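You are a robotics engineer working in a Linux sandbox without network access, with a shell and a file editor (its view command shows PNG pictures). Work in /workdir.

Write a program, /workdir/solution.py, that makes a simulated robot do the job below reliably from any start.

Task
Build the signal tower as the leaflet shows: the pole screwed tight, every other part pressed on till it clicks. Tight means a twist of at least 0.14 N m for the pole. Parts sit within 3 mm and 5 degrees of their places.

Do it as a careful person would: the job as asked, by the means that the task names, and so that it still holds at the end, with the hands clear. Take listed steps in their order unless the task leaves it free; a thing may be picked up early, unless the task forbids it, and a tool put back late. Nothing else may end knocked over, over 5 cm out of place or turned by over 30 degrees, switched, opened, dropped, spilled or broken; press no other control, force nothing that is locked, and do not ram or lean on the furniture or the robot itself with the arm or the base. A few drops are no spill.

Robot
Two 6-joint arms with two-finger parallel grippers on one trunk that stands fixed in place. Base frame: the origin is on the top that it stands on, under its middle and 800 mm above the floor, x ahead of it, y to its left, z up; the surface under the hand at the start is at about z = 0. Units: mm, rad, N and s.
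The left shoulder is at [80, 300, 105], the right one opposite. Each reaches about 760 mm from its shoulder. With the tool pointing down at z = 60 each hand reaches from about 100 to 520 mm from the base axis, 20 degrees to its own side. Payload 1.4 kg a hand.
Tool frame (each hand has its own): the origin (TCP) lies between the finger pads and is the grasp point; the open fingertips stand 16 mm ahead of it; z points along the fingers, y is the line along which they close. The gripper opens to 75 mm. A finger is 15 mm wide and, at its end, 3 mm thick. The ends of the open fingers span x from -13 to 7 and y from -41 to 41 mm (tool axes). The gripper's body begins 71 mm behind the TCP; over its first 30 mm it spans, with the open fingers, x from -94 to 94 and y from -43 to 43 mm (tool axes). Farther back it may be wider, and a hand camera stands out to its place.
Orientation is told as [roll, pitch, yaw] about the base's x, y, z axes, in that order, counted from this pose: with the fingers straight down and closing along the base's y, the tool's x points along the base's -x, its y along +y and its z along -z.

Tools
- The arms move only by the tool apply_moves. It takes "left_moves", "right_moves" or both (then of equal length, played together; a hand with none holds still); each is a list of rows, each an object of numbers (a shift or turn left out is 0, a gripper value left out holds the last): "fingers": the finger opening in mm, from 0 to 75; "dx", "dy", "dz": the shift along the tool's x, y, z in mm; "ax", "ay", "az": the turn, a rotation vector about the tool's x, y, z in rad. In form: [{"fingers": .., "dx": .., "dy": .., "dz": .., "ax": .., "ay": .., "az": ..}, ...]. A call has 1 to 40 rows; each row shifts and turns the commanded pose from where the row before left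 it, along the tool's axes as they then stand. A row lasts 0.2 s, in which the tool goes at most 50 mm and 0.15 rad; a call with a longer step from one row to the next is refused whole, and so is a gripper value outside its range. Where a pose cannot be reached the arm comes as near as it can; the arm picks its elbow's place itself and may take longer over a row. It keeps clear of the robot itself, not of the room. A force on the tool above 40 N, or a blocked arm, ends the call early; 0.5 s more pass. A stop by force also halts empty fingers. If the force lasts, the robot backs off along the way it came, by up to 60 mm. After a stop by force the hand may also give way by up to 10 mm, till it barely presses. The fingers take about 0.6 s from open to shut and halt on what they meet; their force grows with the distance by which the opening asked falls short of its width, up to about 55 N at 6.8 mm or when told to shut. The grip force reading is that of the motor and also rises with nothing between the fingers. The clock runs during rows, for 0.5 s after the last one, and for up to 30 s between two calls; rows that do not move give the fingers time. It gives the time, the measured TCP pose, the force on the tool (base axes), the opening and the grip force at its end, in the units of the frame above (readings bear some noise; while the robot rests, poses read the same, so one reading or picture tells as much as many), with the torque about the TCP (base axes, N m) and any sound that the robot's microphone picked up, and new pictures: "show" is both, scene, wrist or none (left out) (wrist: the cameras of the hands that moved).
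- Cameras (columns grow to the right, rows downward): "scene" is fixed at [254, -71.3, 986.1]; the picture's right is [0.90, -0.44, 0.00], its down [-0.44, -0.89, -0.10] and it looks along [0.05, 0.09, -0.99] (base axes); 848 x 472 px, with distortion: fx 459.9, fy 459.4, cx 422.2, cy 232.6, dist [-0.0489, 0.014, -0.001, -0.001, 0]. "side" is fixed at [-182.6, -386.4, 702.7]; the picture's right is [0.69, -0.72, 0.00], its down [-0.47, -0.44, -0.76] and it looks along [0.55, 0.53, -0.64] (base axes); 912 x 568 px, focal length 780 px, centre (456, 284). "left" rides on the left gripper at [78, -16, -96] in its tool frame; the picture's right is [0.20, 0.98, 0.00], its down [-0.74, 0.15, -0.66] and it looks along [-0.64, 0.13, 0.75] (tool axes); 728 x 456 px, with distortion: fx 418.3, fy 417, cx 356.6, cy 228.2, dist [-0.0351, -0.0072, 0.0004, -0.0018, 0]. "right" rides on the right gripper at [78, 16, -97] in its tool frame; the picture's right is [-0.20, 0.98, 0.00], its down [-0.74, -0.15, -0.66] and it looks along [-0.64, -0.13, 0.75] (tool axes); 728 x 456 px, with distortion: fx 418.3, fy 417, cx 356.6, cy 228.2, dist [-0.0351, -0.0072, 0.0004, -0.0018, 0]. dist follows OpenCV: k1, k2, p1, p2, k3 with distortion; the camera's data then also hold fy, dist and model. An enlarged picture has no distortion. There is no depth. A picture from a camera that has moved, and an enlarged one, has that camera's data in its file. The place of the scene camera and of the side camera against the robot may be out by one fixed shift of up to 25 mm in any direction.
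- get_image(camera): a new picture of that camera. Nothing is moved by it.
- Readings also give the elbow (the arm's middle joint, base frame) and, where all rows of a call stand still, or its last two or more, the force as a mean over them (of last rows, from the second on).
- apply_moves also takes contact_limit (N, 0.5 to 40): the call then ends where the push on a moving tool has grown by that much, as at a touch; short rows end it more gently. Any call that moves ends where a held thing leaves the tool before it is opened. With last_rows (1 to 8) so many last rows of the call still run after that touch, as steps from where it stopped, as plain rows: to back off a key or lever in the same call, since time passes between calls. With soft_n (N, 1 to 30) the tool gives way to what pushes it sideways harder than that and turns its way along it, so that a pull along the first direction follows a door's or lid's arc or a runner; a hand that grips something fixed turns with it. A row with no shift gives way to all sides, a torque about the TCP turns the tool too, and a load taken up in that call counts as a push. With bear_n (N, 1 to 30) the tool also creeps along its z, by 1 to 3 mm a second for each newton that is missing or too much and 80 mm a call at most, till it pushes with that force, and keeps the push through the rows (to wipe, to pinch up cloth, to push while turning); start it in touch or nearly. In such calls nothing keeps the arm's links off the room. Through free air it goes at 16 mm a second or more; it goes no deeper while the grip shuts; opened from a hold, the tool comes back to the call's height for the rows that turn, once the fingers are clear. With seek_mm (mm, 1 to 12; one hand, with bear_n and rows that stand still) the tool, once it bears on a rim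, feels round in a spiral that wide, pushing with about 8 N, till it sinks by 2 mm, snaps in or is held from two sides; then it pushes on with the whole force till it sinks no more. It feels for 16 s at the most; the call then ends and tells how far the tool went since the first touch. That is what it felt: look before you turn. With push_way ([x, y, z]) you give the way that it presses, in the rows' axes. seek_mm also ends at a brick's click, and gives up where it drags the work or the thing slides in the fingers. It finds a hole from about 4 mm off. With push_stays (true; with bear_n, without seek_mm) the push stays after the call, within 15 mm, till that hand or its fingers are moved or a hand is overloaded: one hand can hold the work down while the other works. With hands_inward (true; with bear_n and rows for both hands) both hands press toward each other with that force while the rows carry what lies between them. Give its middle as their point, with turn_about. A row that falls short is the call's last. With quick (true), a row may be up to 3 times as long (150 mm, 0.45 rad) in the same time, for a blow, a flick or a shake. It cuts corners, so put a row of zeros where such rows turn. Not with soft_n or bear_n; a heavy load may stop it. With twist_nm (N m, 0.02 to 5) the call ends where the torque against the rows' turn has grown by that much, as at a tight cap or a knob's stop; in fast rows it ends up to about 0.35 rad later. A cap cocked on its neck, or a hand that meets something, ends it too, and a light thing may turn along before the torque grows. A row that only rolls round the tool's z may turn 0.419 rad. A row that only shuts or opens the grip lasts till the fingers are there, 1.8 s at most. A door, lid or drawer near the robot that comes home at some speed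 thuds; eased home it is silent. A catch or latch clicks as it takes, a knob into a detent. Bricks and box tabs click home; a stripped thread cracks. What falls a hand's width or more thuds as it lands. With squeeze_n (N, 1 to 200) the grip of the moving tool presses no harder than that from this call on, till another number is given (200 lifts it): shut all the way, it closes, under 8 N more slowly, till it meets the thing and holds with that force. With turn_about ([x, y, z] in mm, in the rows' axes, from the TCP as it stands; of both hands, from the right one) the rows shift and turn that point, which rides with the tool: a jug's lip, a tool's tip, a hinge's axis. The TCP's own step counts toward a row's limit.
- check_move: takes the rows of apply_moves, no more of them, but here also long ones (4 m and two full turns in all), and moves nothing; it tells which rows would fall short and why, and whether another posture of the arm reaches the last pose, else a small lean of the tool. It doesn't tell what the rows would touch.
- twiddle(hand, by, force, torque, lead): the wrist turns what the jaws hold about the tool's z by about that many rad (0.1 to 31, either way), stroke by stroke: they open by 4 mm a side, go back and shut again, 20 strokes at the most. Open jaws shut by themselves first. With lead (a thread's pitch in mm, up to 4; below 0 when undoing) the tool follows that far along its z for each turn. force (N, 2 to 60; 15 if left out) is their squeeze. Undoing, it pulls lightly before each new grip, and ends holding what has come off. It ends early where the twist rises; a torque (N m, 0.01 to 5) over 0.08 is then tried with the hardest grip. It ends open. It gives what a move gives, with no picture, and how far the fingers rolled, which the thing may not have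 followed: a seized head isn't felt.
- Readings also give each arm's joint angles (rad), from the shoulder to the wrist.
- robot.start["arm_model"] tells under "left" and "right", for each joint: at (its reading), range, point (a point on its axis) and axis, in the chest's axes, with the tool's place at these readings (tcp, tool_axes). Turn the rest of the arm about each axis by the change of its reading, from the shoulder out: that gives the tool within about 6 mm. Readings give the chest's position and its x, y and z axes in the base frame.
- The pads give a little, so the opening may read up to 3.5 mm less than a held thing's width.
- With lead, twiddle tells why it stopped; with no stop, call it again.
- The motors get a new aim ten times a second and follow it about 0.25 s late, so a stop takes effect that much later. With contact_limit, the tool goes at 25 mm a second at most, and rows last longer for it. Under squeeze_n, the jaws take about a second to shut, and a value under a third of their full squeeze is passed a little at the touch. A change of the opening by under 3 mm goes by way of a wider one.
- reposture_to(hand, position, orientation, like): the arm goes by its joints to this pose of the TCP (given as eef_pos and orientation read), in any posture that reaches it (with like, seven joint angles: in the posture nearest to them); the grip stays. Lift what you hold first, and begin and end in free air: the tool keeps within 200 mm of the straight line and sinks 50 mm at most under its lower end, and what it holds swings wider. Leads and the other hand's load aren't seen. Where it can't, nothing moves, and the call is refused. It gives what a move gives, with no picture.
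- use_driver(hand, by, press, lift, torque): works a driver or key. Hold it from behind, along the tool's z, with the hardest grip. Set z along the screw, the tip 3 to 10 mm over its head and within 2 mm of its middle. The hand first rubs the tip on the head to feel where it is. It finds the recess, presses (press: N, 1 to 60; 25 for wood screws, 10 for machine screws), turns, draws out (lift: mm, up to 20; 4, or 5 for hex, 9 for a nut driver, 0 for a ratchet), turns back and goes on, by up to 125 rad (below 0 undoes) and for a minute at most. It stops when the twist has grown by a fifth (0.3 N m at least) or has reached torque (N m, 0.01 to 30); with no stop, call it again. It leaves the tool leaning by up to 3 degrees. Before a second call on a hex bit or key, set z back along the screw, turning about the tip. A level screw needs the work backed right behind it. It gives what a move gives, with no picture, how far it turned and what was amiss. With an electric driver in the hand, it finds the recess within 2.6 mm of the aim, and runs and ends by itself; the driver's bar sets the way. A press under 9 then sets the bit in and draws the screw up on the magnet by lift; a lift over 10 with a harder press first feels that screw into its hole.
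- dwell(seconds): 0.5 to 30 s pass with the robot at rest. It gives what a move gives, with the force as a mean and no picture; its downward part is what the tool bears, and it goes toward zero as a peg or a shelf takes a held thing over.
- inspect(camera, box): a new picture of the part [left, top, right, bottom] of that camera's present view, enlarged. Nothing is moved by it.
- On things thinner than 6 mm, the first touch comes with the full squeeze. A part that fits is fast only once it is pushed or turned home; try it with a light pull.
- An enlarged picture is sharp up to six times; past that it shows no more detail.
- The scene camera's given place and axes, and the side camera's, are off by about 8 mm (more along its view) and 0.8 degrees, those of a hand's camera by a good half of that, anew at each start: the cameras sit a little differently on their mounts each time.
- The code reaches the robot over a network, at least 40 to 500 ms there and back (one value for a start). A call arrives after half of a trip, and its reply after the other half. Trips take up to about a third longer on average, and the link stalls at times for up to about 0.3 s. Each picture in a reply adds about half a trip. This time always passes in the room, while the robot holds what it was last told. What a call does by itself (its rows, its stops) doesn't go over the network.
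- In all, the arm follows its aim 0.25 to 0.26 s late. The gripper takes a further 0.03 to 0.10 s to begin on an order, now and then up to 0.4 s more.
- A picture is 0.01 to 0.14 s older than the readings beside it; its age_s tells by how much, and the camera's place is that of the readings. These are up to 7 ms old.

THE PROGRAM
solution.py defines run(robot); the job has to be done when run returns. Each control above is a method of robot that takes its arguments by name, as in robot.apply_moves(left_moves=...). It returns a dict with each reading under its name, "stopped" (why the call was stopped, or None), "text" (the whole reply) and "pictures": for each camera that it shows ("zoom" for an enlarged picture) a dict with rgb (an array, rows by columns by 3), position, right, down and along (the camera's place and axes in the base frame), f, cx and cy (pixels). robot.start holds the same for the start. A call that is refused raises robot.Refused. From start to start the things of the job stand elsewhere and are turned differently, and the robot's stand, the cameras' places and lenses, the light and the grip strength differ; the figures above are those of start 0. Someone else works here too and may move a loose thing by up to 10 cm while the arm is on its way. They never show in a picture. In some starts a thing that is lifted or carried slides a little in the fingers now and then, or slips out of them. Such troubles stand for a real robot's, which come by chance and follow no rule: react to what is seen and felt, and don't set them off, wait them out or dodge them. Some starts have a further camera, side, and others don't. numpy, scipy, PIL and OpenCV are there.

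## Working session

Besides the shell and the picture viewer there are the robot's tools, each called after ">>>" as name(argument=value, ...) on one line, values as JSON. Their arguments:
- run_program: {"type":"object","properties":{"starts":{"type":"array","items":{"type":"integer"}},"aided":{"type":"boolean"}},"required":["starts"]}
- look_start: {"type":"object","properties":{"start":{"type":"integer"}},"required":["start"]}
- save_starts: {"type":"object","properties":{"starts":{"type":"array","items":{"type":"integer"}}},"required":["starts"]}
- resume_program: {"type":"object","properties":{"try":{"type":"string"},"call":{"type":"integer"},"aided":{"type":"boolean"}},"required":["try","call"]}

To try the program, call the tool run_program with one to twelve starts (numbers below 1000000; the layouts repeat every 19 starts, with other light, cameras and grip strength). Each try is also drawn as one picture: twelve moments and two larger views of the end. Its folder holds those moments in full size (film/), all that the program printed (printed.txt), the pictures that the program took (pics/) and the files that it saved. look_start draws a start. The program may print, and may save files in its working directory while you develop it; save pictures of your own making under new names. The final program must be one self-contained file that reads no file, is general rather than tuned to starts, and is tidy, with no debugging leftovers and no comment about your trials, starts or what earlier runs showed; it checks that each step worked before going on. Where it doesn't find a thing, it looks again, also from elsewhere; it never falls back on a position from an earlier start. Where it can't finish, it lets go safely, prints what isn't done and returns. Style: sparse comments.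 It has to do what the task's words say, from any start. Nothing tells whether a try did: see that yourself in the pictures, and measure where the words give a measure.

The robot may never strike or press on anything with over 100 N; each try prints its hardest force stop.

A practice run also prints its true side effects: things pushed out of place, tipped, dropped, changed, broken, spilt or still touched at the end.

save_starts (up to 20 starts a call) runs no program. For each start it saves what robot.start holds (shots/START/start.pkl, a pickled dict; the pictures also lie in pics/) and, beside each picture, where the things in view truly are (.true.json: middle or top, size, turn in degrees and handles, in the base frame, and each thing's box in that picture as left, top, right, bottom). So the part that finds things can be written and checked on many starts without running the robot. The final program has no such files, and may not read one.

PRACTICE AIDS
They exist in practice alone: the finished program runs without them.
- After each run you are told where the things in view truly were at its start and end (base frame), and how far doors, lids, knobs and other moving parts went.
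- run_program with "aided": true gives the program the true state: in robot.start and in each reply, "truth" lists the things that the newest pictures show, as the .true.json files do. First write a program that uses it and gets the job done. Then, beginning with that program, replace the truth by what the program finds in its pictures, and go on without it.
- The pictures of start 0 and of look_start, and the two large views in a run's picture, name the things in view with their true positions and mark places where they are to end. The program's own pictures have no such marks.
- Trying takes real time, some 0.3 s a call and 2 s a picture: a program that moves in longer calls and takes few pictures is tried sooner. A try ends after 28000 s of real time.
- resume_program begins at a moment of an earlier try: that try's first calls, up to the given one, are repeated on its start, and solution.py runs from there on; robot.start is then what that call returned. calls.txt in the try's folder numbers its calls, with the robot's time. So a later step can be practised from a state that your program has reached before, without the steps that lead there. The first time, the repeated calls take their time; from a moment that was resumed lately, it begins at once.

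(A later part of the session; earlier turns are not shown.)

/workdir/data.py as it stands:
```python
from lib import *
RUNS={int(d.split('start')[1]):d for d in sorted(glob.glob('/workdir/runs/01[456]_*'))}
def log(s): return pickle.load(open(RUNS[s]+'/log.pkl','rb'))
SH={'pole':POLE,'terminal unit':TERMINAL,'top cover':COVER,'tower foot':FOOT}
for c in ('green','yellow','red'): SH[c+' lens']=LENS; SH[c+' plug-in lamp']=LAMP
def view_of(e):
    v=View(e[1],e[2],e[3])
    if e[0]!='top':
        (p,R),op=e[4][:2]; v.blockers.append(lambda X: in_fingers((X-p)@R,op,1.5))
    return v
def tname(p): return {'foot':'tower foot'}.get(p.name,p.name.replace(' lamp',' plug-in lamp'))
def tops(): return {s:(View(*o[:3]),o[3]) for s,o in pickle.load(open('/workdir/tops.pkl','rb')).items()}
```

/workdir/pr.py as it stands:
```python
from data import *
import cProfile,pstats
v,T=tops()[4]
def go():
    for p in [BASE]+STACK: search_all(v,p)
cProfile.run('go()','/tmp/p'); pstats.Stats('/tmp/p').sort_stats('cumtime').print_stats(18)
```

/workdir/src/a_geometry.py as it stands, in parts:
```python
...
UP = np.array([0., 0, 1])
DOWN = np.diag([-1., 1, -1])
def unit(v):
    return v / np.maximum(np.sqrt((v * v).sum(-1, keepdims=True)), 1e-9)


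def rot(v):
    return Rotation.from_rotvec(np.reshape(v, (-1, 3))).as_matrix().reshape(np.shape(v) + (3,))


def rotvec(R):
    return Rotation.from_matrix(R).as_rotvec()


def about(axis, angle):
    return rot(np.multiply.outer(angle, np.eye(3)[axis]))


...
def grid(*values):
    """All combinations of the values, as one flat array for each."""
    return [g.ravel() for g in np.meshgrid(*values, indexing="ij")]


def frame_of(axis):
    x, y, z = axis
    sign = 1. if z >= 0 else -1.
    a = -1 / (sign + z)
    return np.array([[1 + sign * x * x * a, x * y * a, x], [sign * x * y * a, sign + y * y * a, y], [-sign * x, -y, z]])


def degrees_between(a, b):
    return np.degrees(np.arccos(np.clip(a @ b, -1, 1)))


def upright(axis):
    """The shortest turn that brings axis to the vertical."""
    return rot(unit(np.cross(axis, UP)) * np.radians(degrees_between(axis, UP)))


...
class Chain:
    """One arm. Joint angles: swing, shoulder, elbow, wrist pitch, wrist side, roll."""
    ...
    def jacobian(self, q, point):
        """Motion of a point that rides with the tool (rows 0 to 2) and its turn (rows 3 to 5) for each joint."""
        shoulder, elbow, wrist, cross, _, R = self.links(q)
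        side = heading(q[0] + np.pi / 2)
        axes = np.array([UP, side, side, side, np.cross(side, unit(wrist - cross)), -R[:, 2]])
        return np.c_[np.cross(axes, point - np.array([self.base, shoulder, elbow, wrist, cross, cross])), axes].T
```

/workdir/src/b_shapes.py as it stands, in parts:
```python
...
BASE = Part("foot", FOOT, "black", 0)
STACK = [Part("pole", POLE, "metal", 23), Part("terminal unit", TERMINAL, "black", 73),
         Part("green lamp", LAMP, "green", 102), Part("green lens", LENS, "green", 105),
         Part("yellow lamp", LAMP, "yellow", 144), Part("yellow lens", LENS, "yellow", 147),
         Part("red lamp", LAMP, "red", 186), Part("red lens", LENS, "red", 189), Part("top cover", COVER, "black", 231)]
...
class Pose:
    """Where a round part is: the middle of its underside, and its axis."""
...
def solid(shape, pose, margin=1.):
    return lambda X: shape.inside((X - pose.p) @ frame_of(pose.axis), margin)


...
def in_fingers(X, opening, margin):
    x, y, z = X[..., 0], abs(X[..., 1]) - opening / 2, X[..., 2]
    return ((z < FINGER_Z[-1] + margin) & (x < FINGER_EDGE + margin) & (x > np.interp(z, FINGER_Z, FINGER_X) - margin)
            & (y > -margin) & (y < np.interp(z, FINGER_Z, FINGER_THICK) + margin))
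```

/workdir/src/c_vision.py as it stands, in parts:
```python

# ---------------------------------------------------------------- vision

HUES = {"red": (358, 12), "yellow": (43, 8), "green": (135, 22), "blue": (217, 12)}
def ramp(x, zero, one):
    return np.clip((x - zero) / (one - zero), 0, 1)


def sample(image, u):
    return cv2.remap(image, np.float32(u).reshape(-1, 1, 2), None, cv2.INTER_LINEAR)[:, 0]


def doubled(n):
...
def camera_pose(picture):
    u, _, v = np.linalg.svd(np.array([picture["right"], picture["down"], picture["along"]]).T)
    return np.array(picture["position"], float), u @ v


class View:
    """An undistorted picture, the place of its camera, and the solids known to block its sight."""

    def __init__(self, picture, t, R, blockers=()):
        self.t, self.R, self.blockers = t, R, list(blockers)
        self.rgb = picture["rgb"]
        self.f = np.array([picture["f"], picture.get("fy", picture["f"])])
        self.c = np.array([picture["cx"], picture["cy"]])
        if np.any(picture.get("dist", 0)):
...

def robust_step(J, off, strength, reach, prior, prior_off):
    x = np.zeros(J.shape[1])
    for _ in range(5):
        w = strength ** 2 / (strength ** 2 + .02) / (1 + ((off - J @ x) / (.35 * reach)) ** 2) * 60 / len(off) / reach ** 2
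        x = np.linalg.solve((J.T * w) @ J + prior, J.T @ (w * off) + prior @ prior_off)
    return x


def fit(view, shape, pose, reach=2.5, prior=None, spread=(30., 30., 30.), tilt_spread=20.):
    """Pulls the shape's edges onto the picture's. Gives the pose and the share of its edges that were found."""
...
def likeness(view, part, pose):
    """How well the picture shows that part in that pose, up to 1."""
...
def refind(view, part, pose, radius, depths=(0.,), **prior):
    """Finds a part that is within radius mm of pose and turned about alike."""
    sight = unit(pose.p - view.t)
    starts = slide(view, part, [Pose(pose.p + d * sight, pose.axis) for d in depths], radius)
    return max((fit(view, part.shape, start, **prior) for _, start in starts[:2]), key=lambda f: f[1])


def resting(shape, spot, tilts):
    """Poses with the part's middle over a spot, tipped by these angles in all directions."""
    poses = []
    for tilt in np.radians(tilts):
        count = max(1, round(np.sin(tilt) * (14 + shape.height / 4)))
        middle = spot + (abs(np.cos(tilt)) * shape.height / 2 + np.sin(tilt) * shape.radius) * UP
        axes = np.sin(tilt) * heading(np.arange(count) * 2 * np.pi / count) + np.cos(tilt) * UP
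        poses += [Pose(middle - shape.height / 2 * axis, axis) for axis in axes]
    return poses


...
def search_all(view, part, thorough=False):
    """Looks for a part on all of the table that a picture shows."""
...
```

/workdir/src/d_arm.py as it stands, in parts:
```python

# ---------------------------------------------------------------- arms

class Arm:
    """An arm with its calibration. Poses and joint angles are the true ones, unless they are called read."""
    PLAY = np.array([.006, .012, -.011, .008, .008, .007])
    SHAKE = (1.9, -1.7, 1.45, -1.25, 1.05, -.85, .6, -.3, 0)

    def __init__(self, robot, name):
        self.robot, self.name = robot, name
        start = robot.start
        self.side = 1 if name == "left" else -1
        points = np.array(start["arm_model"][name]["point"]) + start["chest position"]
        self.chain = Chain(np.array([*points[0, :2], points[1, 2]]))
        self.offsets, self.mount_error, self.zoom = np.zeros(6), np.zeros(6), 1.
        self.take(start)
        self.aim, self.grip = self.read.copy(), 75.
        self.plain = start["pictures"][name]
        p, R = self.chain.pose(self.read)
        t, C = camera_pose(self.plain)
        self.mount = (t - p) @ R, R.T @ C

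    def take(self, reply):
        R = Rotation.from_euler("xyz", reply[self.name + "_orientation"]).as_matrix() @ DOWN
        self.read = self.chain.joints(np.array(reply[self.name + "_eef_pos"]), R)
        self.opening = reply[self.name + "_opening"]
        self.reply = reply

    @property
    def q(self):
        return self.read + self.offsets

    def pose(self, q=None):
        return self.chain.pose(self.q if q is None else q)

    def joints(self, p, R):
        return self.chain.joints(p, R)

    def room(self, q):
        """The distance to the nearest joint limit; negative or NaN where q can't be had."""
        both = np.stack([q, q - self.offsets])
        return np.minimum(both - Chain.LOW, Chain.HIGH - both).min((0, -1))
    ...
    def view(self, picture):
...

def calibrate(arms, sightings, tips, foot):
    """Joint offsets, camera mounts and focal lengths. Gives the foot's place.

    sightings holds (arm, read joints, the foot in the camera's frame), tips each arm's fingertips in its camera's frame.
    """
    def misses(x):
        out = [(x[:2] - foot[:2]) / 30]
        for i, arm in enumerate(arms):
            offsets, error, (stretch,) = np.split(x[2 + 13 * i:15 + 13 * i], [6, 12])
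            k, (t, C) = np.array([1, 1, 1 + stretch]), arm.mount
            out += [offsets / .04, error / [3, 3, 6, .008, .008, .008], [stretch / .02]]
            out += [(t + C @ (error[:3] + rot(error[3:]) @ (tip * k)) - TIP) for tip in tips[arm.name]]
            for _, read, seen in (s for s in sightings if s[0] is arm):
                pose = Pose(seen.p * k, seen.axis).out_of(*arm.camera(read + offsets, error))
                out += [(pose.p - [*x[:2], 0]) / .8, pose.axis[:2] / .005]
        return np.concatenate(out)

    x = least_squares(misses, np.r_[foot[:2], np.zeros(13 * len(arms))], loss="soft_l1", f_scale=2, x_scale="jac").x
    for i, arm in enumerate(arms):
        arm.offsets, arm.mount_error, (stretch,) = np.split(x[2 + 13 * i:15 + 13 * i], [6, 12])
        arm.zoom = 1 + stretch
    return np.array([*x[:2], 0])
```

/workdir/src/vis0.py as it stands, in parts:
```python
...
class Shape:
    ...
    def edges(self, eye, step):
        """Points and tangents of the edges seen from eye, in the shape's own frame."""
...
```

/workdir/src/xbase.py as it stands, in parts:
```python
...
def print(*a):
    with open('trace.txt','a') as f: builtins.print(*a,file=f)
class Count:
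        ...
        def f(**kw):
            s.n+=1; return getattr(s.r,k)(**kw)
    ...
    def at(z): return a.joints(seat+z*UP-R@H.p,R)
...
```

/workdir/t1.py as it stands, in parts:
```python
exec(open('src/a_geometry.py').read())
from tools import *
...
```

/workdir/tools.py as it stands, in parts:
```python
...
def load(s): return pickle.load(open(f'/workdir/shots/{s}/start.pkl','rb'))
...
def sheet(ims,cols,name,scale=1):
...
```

```bash
cd /workdir && for s in 0 6 11; do echo == $s; head -25 runs/017_start$s/trace.txt | cut -c1-150; done; grep band runs/017*/trace.txt
```

```text
== 0
left [396.3, 295.7, 127.9] [-0.005, 0.009, 0.001]
   repost lag [ -5 -15  12  -9   4  -7] err [ -5 -15  12  -9   4  -7] [-1.2  0.   1. ] [1.6, -0.5, 0.3] 1.3
   from + lag [ -4 -14  12 -10  -8  -8] err [ -4 -14  12 -10  -8  -8] [-1.5 -1.7  0.7] [1.1, 0.4, 0.8] 2.9
   from - lag [  5   6 -11   4   7   7] err [  5   6 -11   4   7   7] [2.3 1.6 1.5] [-1.0, 0.0, -1.1] 4.5
   band [ 5 10 11  7  7  7] sag [ 0 -4  1 -3  0 -1]
   shake lag [ 0 -4  1 -1  1  1] err [-1  0  0  2  1  2] [-0.5  0.  -0.1] [1.1, 0.1, 0.7] 7.2
   ff lag [  0  -9  11 -10   3   4] err [ 2  4 -1  0  0  0] [ 0.4  0.4 -0.9] [0.4, -0.7, 0.5] 9.2
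   steer lag [ 3 10 -6  1  0 -1] err [-1  4 -2  4  1  2] [-0.3 -0.  -0.7] [-0.1, 0.7, 0.6] 10.2
   steer lag [ 2  4 -8  4  1  0] err [ 3 -1  0  0 -2 -4] [0.2 0.7 0.4] [-1.0, 0.2, -0.9] 11.2
   step lag [  9   4 -11  -4  -8 -10] err [ 4  0 -1  0 -1 -2] [0.5 0.9 0.2] [-1.4, -1.0, -0.2] 12.2
   step lag [ 4 -2 -5 -2 -4 -7] err [ 0  1  0 -1  0  0] [ 0.2 -0.2 -0. ] [-0.3, 0.7, -0.4] 13.2
   step lag [ 0  0 -2 -5 -1 -3] err [ 0  0  0  0  0 -1] [ 0.2 -0.   0. ] [-0.4, -0.3, 0.4] 14.2
   repost lag [ -5   7 -14   7   1   3] err [ -5   7 -14   7   1   3] [ 0.1 -2.3  1.6] [-2.4, 1.0, -2.6] 15.3
   from + lag [-4 -9  4 -4 -8 -8] err [-4 -9  4 -4 -8 -8] [-1.9 -1.6  2.6] [0.3, -0.8, -0.1] 16.9
   from - lag [ 7  9 -7  3  3  6] err [ 7  9 -7  3  3  6] [ 2.9  1.5 -1.1] [-1.4, -0.1, -1.6] 18.6
   band [5 9 6 4 5 7] sag [ 2  0 -2 -1 -3 -1]
   shake lag [ 2 -2  1 -3  0 -1] err [ 0 -2  2 -3  2  0] [0.1 0.3 0.2] [-0.7, 0.6, -1.3] 21.2
   ff lag [  0 -12  12 -14   3   0] err [-1 -3  9 -9  1 -1] [ 0.3 -0.2 -1.1] [-0.1, -0.3, 1.2] 23.2
   steer lag [  0 -11  12 -14   3  -3] err [ 0 -2  8 -9  2  0] [ 0.6  0.2 -1.1] [0.3, -1.1, 0.9] 24.2
   steer lag [  2 -11  13 -15   3  -2] err [ -1  -3  10 -11   2   0] [ 0.3 -0.3 -1.1] [0.7, -0.4, 0.7] 25.2
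   step lag [  8  -8  11 -14  -8 -11] err [  1  -2   7 -10  -1  -3] [ 0.8 -0.2 -0.9] [0.8, -0.7, 1.2] 26.2
   step lag [  4  -7   9 -12  -4  -7] err [ 1 -1  5 -8  0  0] [ 0.9 -0.1 -0.8] [0.0, 0.0, 0.4] 27.2
   step lag [ 4 -4  6 -6 -1  1] err [ 0 -1  3 -2  1  1] [-0.1  0.1 -0.4] [0.0, -0.4, 0.9] 28.2
right [397.4, -295.8, 124.4] [0.007, 0.014, -0.004]
   repost lag [  1 -11   7  -4  -6   8] err [  1 -11   7  -4  -6   8] [-0.7 -1.4  0.8] [0.5, -0.4, 1.2] 32.4
== 6
left [391.3, 296.0, 122.0] [-0.005, 0.028, 0.003]
   repost lag [ -2 -13  14  -6   5   6] err [ -2 -13  14  -6   5   6] [-2.   0.8 -0.4] [1.0, -1.3, 0.8] 1.4
   from + lag [  1 -10  13 -13 -11  -9] err [  1 -10  13 -13 -11  -9] [-0.4 -1.  -0.5] [1.6, 0.0, 0.9] 3.4
   from - lag [  1   9 -12   5   8   9] err [  1   9 -12   5   8   9] [2.3 0.6 1.1] [-0.3, -0.1, -0.1] 5.3
   band [ 0 10 12  9 10  9] sag [ 1  0  0 -4 -2  0]
   shake lag [ 0  1 -4  0  1  0] err [-1  1 -4  4  2  0] [-0.1 -0.   0.6] [0.3, 0.7, -0.7] 8.2
   ff lag [ 0 -7  9 -5  7  0] err [-2 -1 -4  8  1 -2] [-1.   0.1  0.9] [1.7, -1.4, 0.1] 10.5
   steer lag [  1  -6 -12   8   5  -8] err [-1 -3 -1  3  2 -1] [-0.5  0.3  0.7] [-0.8, -0.5, -0.4] 11.8
   steer lag [ 0 -9 -6  9  7 -5] err [-2 -1 -2  5  2  0] [-0.6  0.1  0.7] [-0.4, -0.4, 0.7] 13.1
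   step lag [  5   7 -13   8  -7 -10] err [ 4 -1 -1  3  0  0] [-0.2  1.2  0.2] [-1.2, 0.3, -0.1] 14.4
   step lag [ 2 -4 -4  7 -1  0] err [ 1  0 -1  3  1  2] [-0.3  0.4  0.2] [-1.0, -1.5, 0.2] 15.7
   step lag [ 2 -1 -7  6  4 10] err [ 0  0 -1  2  1  3] [-0.3  0.3  0.1] [-0.9, 0.3, -0.2] 17.1
   repost lag [ -2  13 -22  16   3   1] err [ -2  13 -22  16   3   1] [ 0.8 -1.   1.3] [-1.1, 0.3, -1.2] 18.5
   from + lag [ -1 -16  13 -13  -9  -8] err [ -1 -16  13 -13  -9  -8] [-1.7 -0.8  2.8] [2.2, -0.2, 1.3] 20.5
   from - lag [ 10  13 -19  11   2   3] err [ 10  13 -19  11   2   3] [3.7 2.6 0.6] [-0.8, 0.2, -1.4] 22.4
   band [ 6 15 16 12  6  5] sag [ 5 -1 -3 -1 -3 -2]
   shake lag [ 1 -1 -4 -5  0  2] err [-4  0 -1 -5  3  4] [ 0.4 -1.6  0.7] [0.0, 0.3, -0.2] 25.3
   ff lag [  1 -11   8 -10  -1   2] err [ 2  5 -5  2 -3 -1] [ 0.9  0.  -0.4] [1.4, -0.9, 1.8] 27.6
   steer lag [  7   9 -17   8  -5  -4] err [-2 -4  2 -1  3  0] [-0.4 -0.   0.8] [-1.4, 0.7, -0.2] 28.9
   steer lag [  2 -15   9  -6   0  -2] err [ 1  0  1  2 -2  0] [-0.5  0.5 -0.8] [0.1, -1.3, 0.3] 30.2
   step lag [  7  10  -6   9 -10  -6] err [-3  0  1  0 -1  1] [-0.9 -1.2 -0.3] [-0.9, -0.5, -0.8] 31.5
   step lag [ 0 -3  6 -3 -6  0] err [ 1 -1  3 -2 -1 -1] [ 0.1  0.4 -0.4] [-1.6, 0.3, -0.2] 32.8
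   step lag [ 4 -9 12 -9  0 -4] err [-4  0  1  1  5  0] [-0.6 -0.3 -0.5] [0.4, -0.9, 0.9] 34.1
right [397.3, -295.4, 123.7] [0.009, 0.018, 0.0]
   repost lag [  5 -17  18 -13  -8   6] err [  5 -17  18 -13  -8   6] [-1.3 -0.8 -0.2] [1.8, -0.6, 1.0] 38.9
== 11
left [396.1, 296.1, 128.1] [-0.004, 0.008, 0.0]
   repost lag [ -3 -14  13  -9   4  -3] err [ -3 -14  13  -9   4  -3] [-1.3  0.4  0.3] [2.5, -0.5, -1.2] 1.3
   from + lag [ -4  -9  11 -12  -7  -4] err [ -4  -9  11 -12  -7  -4] [-0.7 -2.  -0.3] [0.4, 0.0, 1.3] 3.0
   from - lag [  4   8 -15   6   7   8] err [  4   8 -15   6   7   8] [2.6 1.1 2.1] [-1.4, 0.2, -0.5] 4.6
   band [ 4  9 13  9  7  6] sag [ 0 -1 -2 -3  0  2]
   shake lag [ 2 -2 -1 -1 -2 -1] err [ 2 -1  0  2 -2 -4] [-0.4  0.7  0. ] [0.5, -0.1, -0.7] 7.3
   ff lag [  1 -11  17 -13   1   0] err [-3 -2  6  0  6  4] [-1.3  0.5 -1.3] [0.5, -0.3, 0.4] 9.3
   steer lag [  0 -10  16  -5   4   2] err [ 3 -3  5 -1 -3 -6] [-0.8  1.  -0.8] [0.3, -0.3, 0.8] 10.4
   steer lag [  3 -11  15  -7  -6  -4] err [-1 -2  4 -1  0  0] [-0.8  0.  -0.5] [1.7, -0.6, 0.4] 11.4
   step lag [  8   5   5 -11  -9  -6] err [ 4  1  1 -3 -3 -1] [ 0.5  0.6 -0.5] [-0.5, 0.2, 0.2] 12.5
   step lag [ 8  5  6 -9 -8 -2] err [ 4  3 -1  2 -2 -1] [ 0.1  0.8 -0.6] [0.1, 0.2, -0.2] 13.5
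   step lag [ 3  8 -5  3 -2  0] err [-1  1  1  0  4  0] [ 0.   0.5 -0.6] [-1.1, 0.1, -1.0] 14.6
   repost lag [ -6   8 -12   5   7   0] err [ -6   8 -12   5   7   0] [ 0.8 -1.6  0.6] [-1.0, 0.5, -0.6] 15.8
   from + lag [ -6 -12  12  -8  -2  -2] err [ -6 -12  12  -8  -2  -2] [-2.6 -1.3  1.2] [1.0, -0.1, 2.0] 17.5
   from - lag [ 3  6 -5  5  7  6] err [ 3  6 -5  5  7  6] [ 1.3  1.4 -1.2] [-0.5, 0.1, 0.1] 19.1
   band [4 9 8 6 4 4] sag [-2 -3  3 -1  3  2]
   shake lag [-4 -3 -2  2  3  2] err [-2  0 -5  3  0  0] [-0.5 -0.6  1.6] [0.3, -0.1, 0.3] 21.8
   ff lag [ -5 -16  15 -15   3   0] err [ 1 -3  4 -8  0 -3] [ 0.8 -0.1  0.7] [1.3, 0.2, 0.8] 23.9
   steer lag [ -1 -14  15 -16  -1  -3] err [ 0 -3  4 -8 -3 -2] [ 0.5 -1.   0.5] [1.8, -1.1, 0.8] 24.9
   steer lag [  0 -13  14 -14  -4  -2] err [ 2 -2  3 -7 -3 -1] [ 0.8 -0.2  0.6] [0.2, -0.1, -0.1] 26.0
   step lag [  6  -6   6 -10  -7  -4] err [ 3 -1 -1 -3 -6 -2] [ 0.7 -0.   1.2] [0.1, -0.3, 1.0] 27.0
   step lag [  4 -10   1  -9  -5  -4] err [ 1 -1  1 -2 -4 -2] [ 0.2 -0.1  0.2] [0.3, -0.4, 0.0] 28.1
   step lag [ 2 -8  8 -8 -3 -3] err [ 1 -1  0 -2 -2 -2] [ 0.3 -0.   0.4] [0.8, -1.0, 0.6] 29.1
right [397.3, -295.7, 124.2] [0.007, 0.017, 0.0]
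   repost lag [  3 -14  14 -10  -3   1] err [  3 -14  14 -10  -3   1] [-1.4 -0.2 -0.1] [0.8, -0.7, 1.0] 33.4
runs/017_start0/trace.txt:   band [ 5 10 11  7  7  7] sag [ 0 -4  1 -3  0 -1]
runs/017_start0/trace.txt:   band [5 9 6 4 5 7] sag [ 2  0 -2 -1 -3 -1]
runs/017_start0/trace.txt:   band [6 8 9 8 3 4] sag [ 1  0 -2  0 -2  0]
runs/017_start0/trace.txt:   band [2 8 6 6 9 9] sag [ 0 -4  0 -2  1  0]
runs/017_start11/trace.txt:   band [ 4  9 13  9  7  6] sag [ 0 -1 -2 -3  0  2]
runs/017_start11/trace.txt:   band [4 9 8 6 4 4] sag [-2 -3  3 -1  3  2]
runs/017_start11/trace.txt:   band [ 6 10 12  8  6  5] sag [ 0  1 -3  0  1 -1]
runs/017_start11/trace.txt:   band [ 3 17 21 14  5  6] sag [ 1 -6  5 -4  1  1]
runs/017_start6/trace.txt:   band [ 0 10 12  9 10  9] sag [ 1  0  0 -4 -2  0]
runs/017_start6/trace.txt:   band [ 6 15 16 12  6  5] sag [ 5 -1 -3 -1 -3 -2]
runs/017_start6/trace.txt:   band [ 5  9 13 10  6  5] sag [-1  0  2 -3  1 -1]
runs/017_start6/trace.txt:   band [ 4 14 19 14  9  6] sag [ 1  0 -8  5 -2 -2]
```

```bash
cd /workdir && mkdir -p old && cp -r src old/src1 && mv src/exp*.py src/kin0.py src/vis0.py src/x[4-9].py src/x10.py src/xbase.py old/ && mv an[0-9].py an1[0-9].py an20.py t1.py t2.py pr.py old/ && python3 - <<'EOF'
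s=open('src/c_vision.py').read()
a=s.index('class View:'); b=s.index('def robust_step')
s=s[:a]+'''class Eye:
    """A camera without distortion, and the solids known to block its sight."""

    def __init__(self, picture, t, R, blockers=()):
        self.t, self.R, self.blockers = t, R, list(blockers)
        self.f = np.array([picture["f"], picture.get("fy", picture["f"])])
        self.c = np.array([picture["cx"], picture["cy"]])
        self.size = np.array(picture["rgb"].shape[1::-1])

    def project(self, X):
        c = (X - self.t) @ self.R
        return self.f * c[..., :2] / np.maximum(c[..., 2:], 1) + self.c

    def on_level(self, u, z):
        d = np.concatenate([(u - self.c) / self.f, np.ones(u.shape[:-1] + (1,))], -1) @ self.R.T
        return self.t + d * (z - self.t[2]) / np.minimum(d[..., 2:], -.05)

    def scale(self, X):
        return self.f[0] / max((X - self.t) @ self.R[:, 2], 1)

    def holds(self, u, margin=4):
        return ((u > margin) & (u < self.size - margin)).all(-1)

    def sees(self, X):
        seen = self.holds(self.project(X))
        if not self.blockers:
            return seen
        rays = X[:, None] + unit(self.t - X)[:, None] * np.r_[0:60:2., 60:300:4.][:, None]
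        ahead = (rays - self.t) @ self.R[:, 2] > 20
        for blocker in self.blockers:
            seen &= ~(blocker(rays) & ahead).any(1)
        return seen

    def outline(self, shape, pose, step):
        F = frame_of(pose.axis)
        X, T = shape.edges((self.t - pose.p) @ F, step)
        return X @ F.T + pose.p, T @ F.T

    def share_seen(self, shape, pose):
        return self.sees(self.outline(shape, pose, 4.)[0]).mean()

    def trace(self, X, T):
        """Picture points and picture normals of edge points with tangents."""
        u = self.project(X)
        d = unit(self.project(X + .1 * T) - u)
        return u, np.c_[-d[:, 1], d[:, 0]]

    def pull(self, X, n):
        """How far the picture of each point X moves along n for a shift of X."""
        c = (X - self.t) @ self.R
        return np.c_[n * self.f, -(n * self.f * c[:, :2]).sum(1) / c[:, 2]] / c[:, 2:] @ self.R.T


class View(Eye):
    """A picture; grain tells the direction of the edge at each pixel."""

    def __init__(self, picture, t, R, blockers=()):
        super().__init__(picture, t, R, blockers)
        self.rgb, self.tints = picture["rgb"], {}
        if np.any(picture.get("dist", 0)):
            K = np.array([[self.f[0], 0, self.c[0]], [0, self.f[1], self.c[1]], [0, 0, 1]])
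            self.rgb = cv2.undistort(self.rgb, K, np.array(picture["dist"], float))
        self.tone = cv2.GaussianBlur(np.sqrt(self.rgb.astype(np.float32) + 10), (0, 0), .8)
        gx, gy = cv2.Sobel(self.tone, -1, 1, 0) / 8, cv2.Sobel(self.tone, -1, 0, 1) / 8
        self.contrast = (gx * gx + gy * gy).sum(2, keepdims=True)
        self.grain = np.dstack([(gx * gx - gy * gy).sum(2), 2 * (gx * gy).sum(2)]) / (self.contrast + .01)

    def tint(self, colour):
        """How surely each pixel has a colour, from 0 to 1."""
        if colour not in self.tints:
            hue, saturation, value = cv2.split(cv2.cvtColor(self.rgb.astype(np.float32), cv2.COLOR_RGB2HSV))
            chroma = saturation * value / (value + 40)
            if colour in HUES:
                middle, width = HUES[colour]
                tint = ramp(chroma, .14, .3) * ramp(abs((hue - middle + 180) % 360 - 180), width + 8, width)
            elif colour == "brass":
                tint = ramp(self.tone[..., 0] - self.tone[..., 2], .8, 1.8)
            elif colour == "black":
                tint = ramp(chroma, .3, .18) * ramp(value, 150, 110)
            else:
                tint = np.maximum(ramp(chroma, .3, .18), self.tint("blue"))
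            self.tints[colour] = tint
        return self.tints[colour]

    def snap(self, u, n, reach):
        """Offset along n from u to the likeliest edge, and that edge's strength."""
        s = np.arange(-np.ceil(reach) - 1, np.ceil(reach) + 1.01, .5)
        across = u[:, None] + n[:, None] * s[:, None]
        t = np.c_[-n[:, 1], n[:, 0]][:, None]
        line = np.mean([cv2.remap(self.tone, (across + k * t).astype(np.float32), None, cv2.INTER_LINEAR,
                                  borderMode=cv2.BORDER_REPLICATE) for k in (-1.5, 0, 1.5)], 0)
        g = np.linalg.norm(line[:, 2:] - line[:, :-2], axis=2)
        before, g, after, s = g[:, :-2], g[:, 1:-1], g[:, 2:], s[2:-2]
        peak = (g >= after) & (g > before)
        best = np.arange(len(u)), (peak * g / (g + .4) * np.exp(-.8 * (s / reach) ** 2)).argmax(1)
        a, b, c, peak = before[best], g[best], after[best], peak[best]
        return s[best[1]] + peak * .25 * (a - c) / np.minimum(a - 2 * b + c, -1e-6), b * peak


'''+s[b:]
s=s.replace('''def sample(image, u):
    return cv2.remap(image, np.float32(u).reshape(-1, 1, 2), None, cv2.INTER_LINEAR)[:, 0]''','''def sample(image, u):
    """The image's values at a list or a table of picture points."""
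    values = cv2.remap(image, np.float32(u).reshape(len(u), -1, 2), None, cv2.INTER_LINEAR)
    return values.reshape(u.shape[:-1] + image.shape[2:])''')
s=s.replace('''    return max((fit(view, part.shape, start, **prior) for _, start in starts[:2]), key=lambda f: f[1])''',
'''    starts = [pose] + [start for _, start in starts[:2]]
    return max((fit(view, part.shape, start, **prior) for start in starts), key=lambda f: f[1])''')
open('src/c_vision.py','w').write(s)

s=open('src/a_geometry.py').read()
a=s.index('def upright(axis)'); b=s.index('# ------')
s=s[:a]+'''def turn_between(a, b):
    return rot(unit(np.cross(a, b)) * np.radians(degrees_between(a, b)))


class Setback(Exception):
    """A step did not work; it may on another try."""


'''+s[b:]
s=s.replace('''def rot(v):''','''def length(v):
    return np.linalg.norm(v, axis=-1)


def rot(v):''')
open('src/a_geometry.py','w').write(s)

s=open('src/d_arm.py').read()
b=s.index('def calibrate(')
s='''

# ---------------------------------------------------------------- arms

class Arm:
    """An arm with its calibration. Poses and joint angles are the true ones, unless they are called read."""
    FRICTION = np.array([.005, .010, .012, .009, .006, .006])
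    STIFFNESS = np.array([80., 80, 80, 10, 10, 10])

    def __init__(self, robot, name):
        self.robot, self.name = robot, name
        start = robot.start
        self.side = 1 if name == "left" else -1
        points = np.array(start["arm_model"][name]["point"]) + start["chest position"]
        self.chain = Chain(np.array([*points[0, :2], points[1, 2]]))
        self.offsets, self.mount_error, self.zoom = np.zeros(6), np.zeros(6), 1.
        self.take(start)
        self.aim, self.grip, self.held, self.clicks = self.read.copy(), 75., None, 0
        self.plain = start["pictures"][name]
        p, R = self.chain.pose(self.read)
        t, C = camera_pose(self.plain)
        self.mount = (t - p) @ R, R.T @ C

    def take(self, reply):
        R = Rotation.from_euler("xyz", reply[self.name + "_orientation"]).as_matrix() @ DOWN
        self.read = self.chain.joints(np.array(reply[self.name + "_eef_pos"]), R)
        self.opening = reply[self.name + "_opening"]
        self.reply = reply

    @property
    def q(self):
        return self.read + self.offsets

    def pose(self, q=None):
        return self.chain.pose(self.q if q is None else q)

    def joints(self, p, R):
        return self.chain.joints(p, R)

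    def room(self, q):
        """The distance to the nearest joint limit; negative where q can't be had."""
        both = np.stack([q, q - self.offsets])
        return np.nan_to_num(np.minimum(both - Chain.LOW, Chain.HIGH - both).min((0, -1)), nan=-1)

    def grips(self, shape):
        return -5 < self.opening - 2 * shape.radius < 2.5

    def camera(self, q, error=None):
        error = self.mount_error if error is None else error
        p, R = self.chain.pose(q)
        C = R @ self.mount[1]
        return p + R @ self.mount[0] + C @ error[:3], C @ rot(error[3:])

    def eye(self, q, picture=None):
        """The hand's camera in a posture, with a picture if there is one."""
        (p, R), opening = self.pose(q), self.opening
        fingers = [lambda X: in_fingers((X - p) @ R, opening, 1.5)]
        eye = View(picture, *self.camera(q), fingers) if picture else Eye(self.plain, *self.camera(q), fingers)
        eye.f = eye.f * self.zoom
        return eye

    def look(self, at=None, half=None):
        """A picture of the hand's camera; with at, enlarged to about half mm around that point."""
        if at is None:
            picture = self.robot.get_image(camera=self.name)["pictures"][self.name]
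        else:
            eye = self.eye(self.q)
            reach = eye.size * np.clip(half * eye.scale(at) / eye.size[1], .09, .49)
            u = np.clip(eye.project(at), reach, eye.size - reach)
            picture = self.robot.inspect(camera=self.name, box=np.r_[u - reach, u + reach].round().tolist())["pictures"]["zoom"]
        t, C = camera_pose(picture)
        R = C @ self.mount[1].T
        self.read = self.chain.joints(t - R @ self.mount[0], R)
        return self.eye(self.q, picture)

    def between(self, a, b, step):
        """Postures from a (left out) to b, no more than a row apart."""
        p, R = self.chain.pose(np.linspace(a, b, 9))
        rows = max(length(np.diff(p, axis=0)).max() / step, length(rotvec(R[:-1].transpose(0, 2, 1) @ R[1:])).max() / .135)
        return list(np.linspace(a, b, int(8 * rows) + 2)[1:])

    def play(self, stations, fingers=None, step=40., **options):
        """Moves through postures, with one row for each that is near."""
        self.grip = self.grip if fingers is None else fingers
        if np.isnan(stations).any():
            raise Setback("a pose is out of reach")
        path = [self.aim]
        for q in [*stations, stations[-1]]:
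            path += self.between(path[-1], np.clip(q - self.offsets, Chain.LOW + .004, Chain.HIGH - .004), step)
        for first in range(1, len(path), 40):
            aims = np.array(path[first - 1:first + 40])
            p, R = self.chain.pose(aims)
            steps = np.c_[np.einsum("nij,ni->nj", R[:-1], np.diff(p, axis=0)), rotvec(R[:-1].transpose(0, 2, 1) @ R[1:])]
            rows = [dict(zip(("dx", "dy", "dz", "ax", "ay", "az"), row.tolist())) for row in steps]
            rows[0]["fingers"] = float(self.grip)
            self.take(self.robot.apply_moves(**{self.name + "_moves": rows}, **options))
            self.clicks += any(sound in self.reply["text"] for sound in ("snap", "click"))
            self.aim = aims[-1]
            if self.reply["stopped"] or "out of reach" in self.reply["text"]:
                self.aim = self.read.copy()
                raise Setback(self.reply["stopped"] or "a pose is out of reach")

    def fingers(self, opening, **options):
        self.play([self.aim + self.offsets] * 3, opening, **options)

    def synchronise(self):
        """Rows are relative, and stops lose count of them: this tells the arm its aim outright."""
        p, R = self.chain.pose(self.aim)
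        self.take(self.robot.reposture_to(hand=self.name, position=p.tolist(), like=list(self.reply[self.name + "_joint angles"]),
                                          orientation=Rotation.from_matrix(R @ DOWN).as_euler("xyz").tolist()))

    def line(self, p, R, step=6.):
        """Postures along the straight way to a pose."""
        p0, R0 = self.pose()
        s = np.linspace(0, 1, int(length(p - p0) / step) + 2)[1:, None]
        return self.joints(p0 + s * (p - p0), R0 @ rot(s * rotvec(R0.T @ R)))

    def glide(self, p, R, within=np.inf, step=6.):
        """A short, exact move: each joint is led by as much as friction holds it back. Gives the miss."""
        for _ in range(4):
            way = self.line(p, R, step)
            self.play(way + self.FRICTION * np.tanh((way - self.q) / .002))
            miss = length(p - self.pose()[0])
            if miss < within:
                break
        return miss

    def loaded(self, q, point, force):
        """The aim with which the soft joints, held in posture q, push with a force at a point."""
        return q + force @ self.chain.jacobian(q, point)[:3] / 1000 / self.STIFFNESS


'''+s[b:]
open('src/d_arm.py','w').write(s)
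EOF
cat > src/e_world.py <<'EOF'


# ---------------------------------------------------------------- the table from above

AREA = np.array([[40., -380], [640, 520]])
BOARD_TOP, RACK_TOP, CLUTTER_TOP = 12., 24., 75.
LEAFLET_SIZE, LEAFLET_LEAN = np.array([420., 297]), np.radians(64)


def top_view(robot, scale=1.25):
    """Enlarged pictures of the scene camera, joined into one that looks straight down with x up and y to the left."""
    plain = robot.get_image(camera="scene")["pictures"]["scene"]
    whole = View(plain, *camera_pose(plain))
    x, y = np.meshgrid(*(np.arange(high, low, -1 / scale) for low, high in AREA.T), indexing="ij")
    X = np.dstack([x, y, 0 * x])
    u = whole.project(X)
    shown, coarse = whole.holds(u, 1), sample(whole.rgb, u)
    low, high = u[shown].min(0), u[shown].max(0)
    counts = np.ceil((high - low) / whole.size / whole.scale(X[shown].mean(0)) * scale - .15).astype(int)
    total, weight = coarse * 1e-3, np.full(x.shape + (1,), 1e-3)
    for corner in np.transpose(grid(*map(range, counts))):
        box = np.clip(low + (high - low) / counts * [corner, corner + 1] + [[-8], [8]], 0, whole.size)
        picture = robot.inspect(camera="scene", box=box.round().ravel().tolist())["pictures"]["zoom"]
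        tile = Eye(picture, *camera_pose(picture))
        u = tile.project(X)
        depth = np.clip(np.minimum(u, tile.size - 1 - u).min(-1) - 2, 0, 40) * shown
        if depth.any():
            fine = sample(picture["rgb"], u)
            gain = np.median((coarse[depth > 0] + 1.) / (fine[depth > 0] + 1.), 0)
            total, weight = total + fine * gain * depth[..., None] ** 2, weight + depth[..., None] ** 2
    cy, cx = (AREA[1] - whole.t[:2]) * scale
    picture = dict(rgb=np.clip(total / weight, 0, 255).astype(np.uint8), f=scale * whole.t[2], cx=cx, cy=cy)
    return View(picture, whole.t, np.array([[0., -1, 0], [-1, 0, 0], [0, 0, -1]]))


def leaflet_frame(yaw):
    """Axes along the leaflet's lower edge, up its face, and into it."""
    return about(2, yaw) @ about(1, np.pi / 2 - LEAFLET_LEAN) @ np.array([[0., 0, 1], [1, 0, 0], [0, 1, 0]])


def find_leaflet(view):
    """The middle of the leaflet's lower edge and its yaw: where white paper begins along three sides."""
    paper, half = view.tone.min(2), LEAFLET_SIZE[0] / 2
    rim = np.array([(s, 0, 0, 1) for s in np.linspace(-half, half, 41)]
                   + [(side * half, up, -side, 0) for side in (1, -1) for up in range(10, 130, 12)])
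    best = np.array([520., 50, 0])
    for reach, step, depth in (((110, 150, .06), (3, 6, .02), 3.5), ((4, 10, .02), (1, 2, .005), 1.5)):
        x, y, yaw = grid(*(middle + np.arange(-far, far * 1.01, by) for middle, far, by in zip(best, reach, step)))
        axes = leaflet_frame(yaw)[..., :2].transpose(0, 2, 1)
        inner, outer = (sample(paper, view.project(np.c_[x, y, 0 * x][:, None] + (rim[:, :2] + d * rim[:, 2:]) @ axes))
                        for d in (depth, -depth))
        best = np.c_[x, y, yaw][np.clip(inner - outer, -.5, 3).mean(1).argmax()]
    return np.array([*best[:2], 0]), best[2]


def find_layers(view, things):
    """(height, distance map) for the blue boards, for what is fixed on them, and for clutter."""
    def flat(image, height):
        x, y = np.meshgrid(*(np.arange(low, high) for low, high in AREA.T), indexing="ij")
        return sample(np.float32(image), view.project(np.dstack([x, y, 0 * x + height])))

    def blobs(mask, size):
        return cv2.morphologyEx(np.uint8(mask), cv2.MORPH_OPEN, np.ones((size, size)))

    free = np.ones(view.rgb.shape[:2], np.uint8)
    for shape, pose in things:
        hull = cv2.convexHull(np.int32(view.project(view.outline(shape, pose, 3.)[0])))
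        cv2.polylines(cv2.fillPoly(free, [hull], 0), [hull], True, 0, 9)
    blue = flat(view.tint("blue"), BOARD_TOP) > .7
    boards = np.zeros(blue.shape, np.uint8)
    for contour in cv2.findContours(blobs(blue, 3), cv2.RETR_EXTERNAL, cv2.CHAIN_APPROX_SIMPLE)[0]:
        if cv2.contourArea(contour) > 1500:
            cv2.fillPoly(boards, [cv2.convexHull(contour)], 1)
    racks = blobs(cv2.erode(boards, np.ones((7, 7))) * flat(free * (view.tint("blue") < .3), RACK_TOP - 3) > .5, 6)
    sharp = view.grain * free[..., None] * view.contrast / (view.contrast + .1)
    texture = cv2.GaussianBlur(length(sharp), (0, 0), 10) - length(cv2.GaussianBlur(sharp, (0, 0), 10))
    clutter = blobs(flat(texture, BOARD_TOP) * (1 - boards) > .2, 20)
    return [(height, cv2.distanceTransform(1 - mask, cv2.DIST_L2, 5) - cv2.distanceTransform(mask, cv2.DIST_L2, 5))
            for height, mask in ((BOARD_TOP, boards), (RACK_TOP, racks), (RACK_TOP, clutter))]


def outside(*excess):
    """Signed distance to a box, from how far a point lies beyond each pair of its faces."""
    return np.sqrt(sum(np.maximum(e, 0) ** 2 for e in excess)) + np.minimum(np.maximum.reduce(excess), 0)


def cylinder(X, pose, radius, height):
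    d = X - pose.p
    h = d @ pose.axis
    return outside(np.sqrt(np.maximum(np.einsum("...i,...i", d, d) - h * h, 0)) - radius, abs(h - height / 2) - height / 2)


class World:
    """What stands on the table. The tower is kept in the base frame, all else on the scene camera's map of it."""

    def __init__(self, arms):
        self.fixtures = [(Pose(np.zeros(3), UP), 65, 900)]
        self.fixtures += [(Pose(arm.chain.base * [1, 1, 0], UP), 48, 150) for arm in arms]
        self.leaflet, self.layers = (np.array([470., 50, 0]), 0.), []
        self.leads, self.misses = {}, []
        self.foot, self.built = None, [BASE]
        self.pairs, self.gain, self.shift = [], 1 + 0j, 0j

    def real(self, X):
        w = self.gain * (X[..., 0] + 1j * X[..., 1]) + self.shift
        return np.stack([w.real, w.imag, X[..., 2]], -1)

    def mapped(self, X):
        w = (X[..., 0] + 1j * X[..., 1] - self.shift) / self.gain
        return np.stack([w.real, w.imag, X[..., 2]], -1)

    def register(self, mapped, real):
        """Ties the map to the base frame by one more point, unless the thing there has moved meanwhile."""
        a, b = complex(*mapped[:2]), complex(*real[:2])
        if self.pairs and abs(self.gain * a + self.shift - b) > 6 + .05 * min(abs(a - known) for known, _ in self.pairs):
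            return
        self.pairs.append((a, b))
        da, db = (np.array(self.pairs) - np.mean(self.pairs, 0)).T
        self.gain = (db @ da.conj() + 1e4) / (da @ da.conj() + 1e4)
        self.shift = b - self.gain * a

    def seat(self, part):
        return Pose(self.foot + part.seat * UP, UP)

    def tower(self):
        return [] if self.foot is None else [(part.shape, self.seat(part)) for part in self.built]

    def loose(self, without=None):
        return [(part.shape, pose) for part, (_, pose) in self.leads.items() if part is not without and part not in self.built]

    def behind_leaflet(self, X):
        s, u, n = np.moveaxis((X - self.leaflet[0]) @ leaflet_frame(self.leaflet[1]), -1, 0)
        return outside(abs(s) - LEAFLET_SIZE[0] / 2, u - LEAFLET_SIZE[1], -n)

    def away(self, X):
        """For each layer: its height, and how far beside it these points of the map are."""
        cell = np.clip(X[..., :2] - AREA[0], 0, AREA[1] - AREA[0] - 1).astype(int)
        return [(height, distances[cell[..., 0], cell[..., 1]]) for height, distances in self.layers]

    def update(self, view, parts):
        """Takes in a top view. Parts that no longer show where they did are looked for anew."""
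        tower = [(shape, Pose(self.mapped(pose.p), UP)) for shape, pose in self.tower()]
        view.blockers = [solid(shape, pose, 3.) for shape, pose in tower[1:]]
        self.leaflet = find_leaflet(view)
        for part in [BASE, *parts]:
            score, pose = self.leads.get(part, (0, None))
            if pose is None or (likeness(view, part, pose) < score - .2 and view.share_seen(part.shape, pose) > .9) or part is BASE:
                self.leads.pop(part, None)
                self.leads.update(self.best_lead(view, part))
        if BASE in self.leads:
            foot = self.real(self.leads[BASE][1].p) * [1, 1, 0]
            if self.foot is None or length(foot - self.foot) > 10:
                self.foot = foot
        self.layers = find_layers(view, tower + [(part.shape, pose) for part, (_, pose) in self.leads.items()])

    def best_lead(self, view, part):
        misses, half = [spot for missed, spot in self.misses if missed is part], part.shape.height / 2
        ranked = []
        for _, pose in search_all(view, part, thorough=len(misses) > 1):
            level = resting_height(part.shape, pose.axis) + (0 if part is BASE else BOARD_TOP / 2)
            middle, score = view.on_level(view.project(pose.at(half)), level), likeness(view, part, pose)
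            if self.behind_leaflet(middle) > 0 and score > .15:
                doubt = .3 * sum(length(middle - spot) < 20 for spot in misses)
                ranked.append((score - doubt, Pose(middle - half * pose.axis, pose.axis)))
        if not ranked:
            return {}
        pose = max(ranked, key=lambda r: r[0])[1]
        return {part: (likeness(view, part, pose), pose)}

    def gap(self, X, without=None):
        """Distance from points to the nearest obstacle other than the table."""
        M = self.mapped(X)
        gaps = [cylinder(X, *fixture) for fixture in self.fixtures] + [self.behind_leaflet(M)]
        gaps += [cylinder(X, pose, *bulk) for shape, pose in self.tower() for bulk in shape.bulk]
        gaps += [cylinder(M, Pose(pose.p + BOARD_TOP / 2 * UP, pose.axis), *shape.bulk[0]) for shape, pose in self.loose(without)]
        gaps += [cylinder(M, Pose(pose.p - BOARD_TOP / 2 * UP, pose.axis), *shape.bulk[0]) for shape, pose in self.loose(without)]
        layers = [outside(away, X[..., 2] - height) for height, away in self.away(M)]
        return np.min(gaps + layers[:2] + [np.maximum(unsure, 2.5) for unsure in layers[2:]], 0)
EOF
python3 - <<'EOF'
s=open('/workdir/src/c_vision.py').read()
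s=s.replace('''def resting(shape, spot, tilts):''','''def resting_height(shape, axis):
    """The height of a part's middle over what it rests on."""
    return abs(axis[2]) * shape.height / 2 + length(axis[:2]) * shape.radius


def resting(shape, spot, tilts):''')
s=s.replace('''        middle = spot + (abs(np.cos(tilt)) * shape.height / 2 + np.sin(tilt) * shape.radius) * UP
''','')
s=s.replace('''        poses += [Pose(middle - shape.height / 2 * axis, axis) for axis in axes]
    return poses''','''        poses += [Pose(spot + resting_height(shape, axis) * UP - shape.height / 2 * axis, axis) for axis in axes]
    return poses''')
open('/workdir/src/c_vision.py','w').write(s)
EOF
rm src/f_survey.py
cat > an29.py <<'EOF'
from data import *
import time
TP=tops(); SHF=pickle.load(open('shifts.pkl','rb')); ims=[]
for s in sorted(TP):
    v,T=TP[s]; t=time.time(); p,yaw=find_leaflet(v); t1=time.time()
    things=[]
    for part in [BASE]+STACK:
        c=np.array(T[tname(part)]['centre'])-SHF[s]*[1,1,0]
        if part is BASE or T[tname(part)]['tilt']<1: things.append((part.shape,Pose(c-part.shape.height/2*UP,UP)))
    L=find_layers(v,things); im=v.rgb.copy(); print(s,p+SHF[s]*[1,1,0],np.degrees(yaw).round(1),round(t1-t,2),round(time.time()-t1,2))
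    F=leaflet_frame(yaw); cv2.polylines(im,[np.int32(v.project(p+np.array([[-210,150],[-210,0],[210,0],[210,150]])@F[:,:2].T))],False,(255,0,0),2)
    for (h,d),col in zip(L,[(0,255,255),(255,0,255),(255,255,0)]):
        for c in cv2.findContours(np.uint8(d<0),cv2.RETR_LIST,cv2.CHAIN_APPROX_SIMPLE)[0]:
            X=np.c_[c[:,0,::-1]+AREA[0],np.full(len(c),h)]; cv2.polylines(im,[np.int32(v.project(X))],True,col,3)
    ims.append(im)
sheet(ims[:20],4,'v/a.png',.44)
EOF
export OMP_NUM_THREADS=1 OPENBLAS_NUM_THREADS=1; python3 an29.py
```

```text
0 [528.26  64.73   0.  ] -0.9 1.34 0.78
1 [481.11 -19.21   0.  ] -1.7 0.92 0.5
2 [533.84 103.61   0.  ] 0.3 0.68 0.56
3 [473.6    4.05   0.  ] 0.0 1.33 1.38
4 [528.38 109.93   0.  ] -0.9 0.8 0.56
5 [530.62 106.56   0.  ] 2.0 0.7 0.55
6 [490.87  -5.82   0.  ] 2.6 0.79 0.62
7 [540.32  49.75   0.  ] -0.6 0.87 0.57
8 [543.66  46.7    0.  ] 0.3 0.7 0.72
9 [532.41  11.42   0.  ] -0.3 0.78 0.7
10 [532.06 103.13   0.  ] -1.1 1.63 0.98
11 [535.81  74.3    0.  ] 1.1 0.86 0.59
12 [527.44 114.06   0.  ] -0.6 1.11 0.82
13 [529.32  58.46   0.  ] -2.9 1.33 0.74
14 [488.7    7.17   0.  ] -1.4 0.79 0.7
15 [528.16  -2.31   0.  ] 0.9 1.14 0.74
16 [482.2   75.27   0.  ] -1.7 1.44 0.87
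17 [485.12  21.81   0.  ] -1.1 1.64 0.72
18 [533.79 117.5    0.  ] -2.0 1.03 0.81
```

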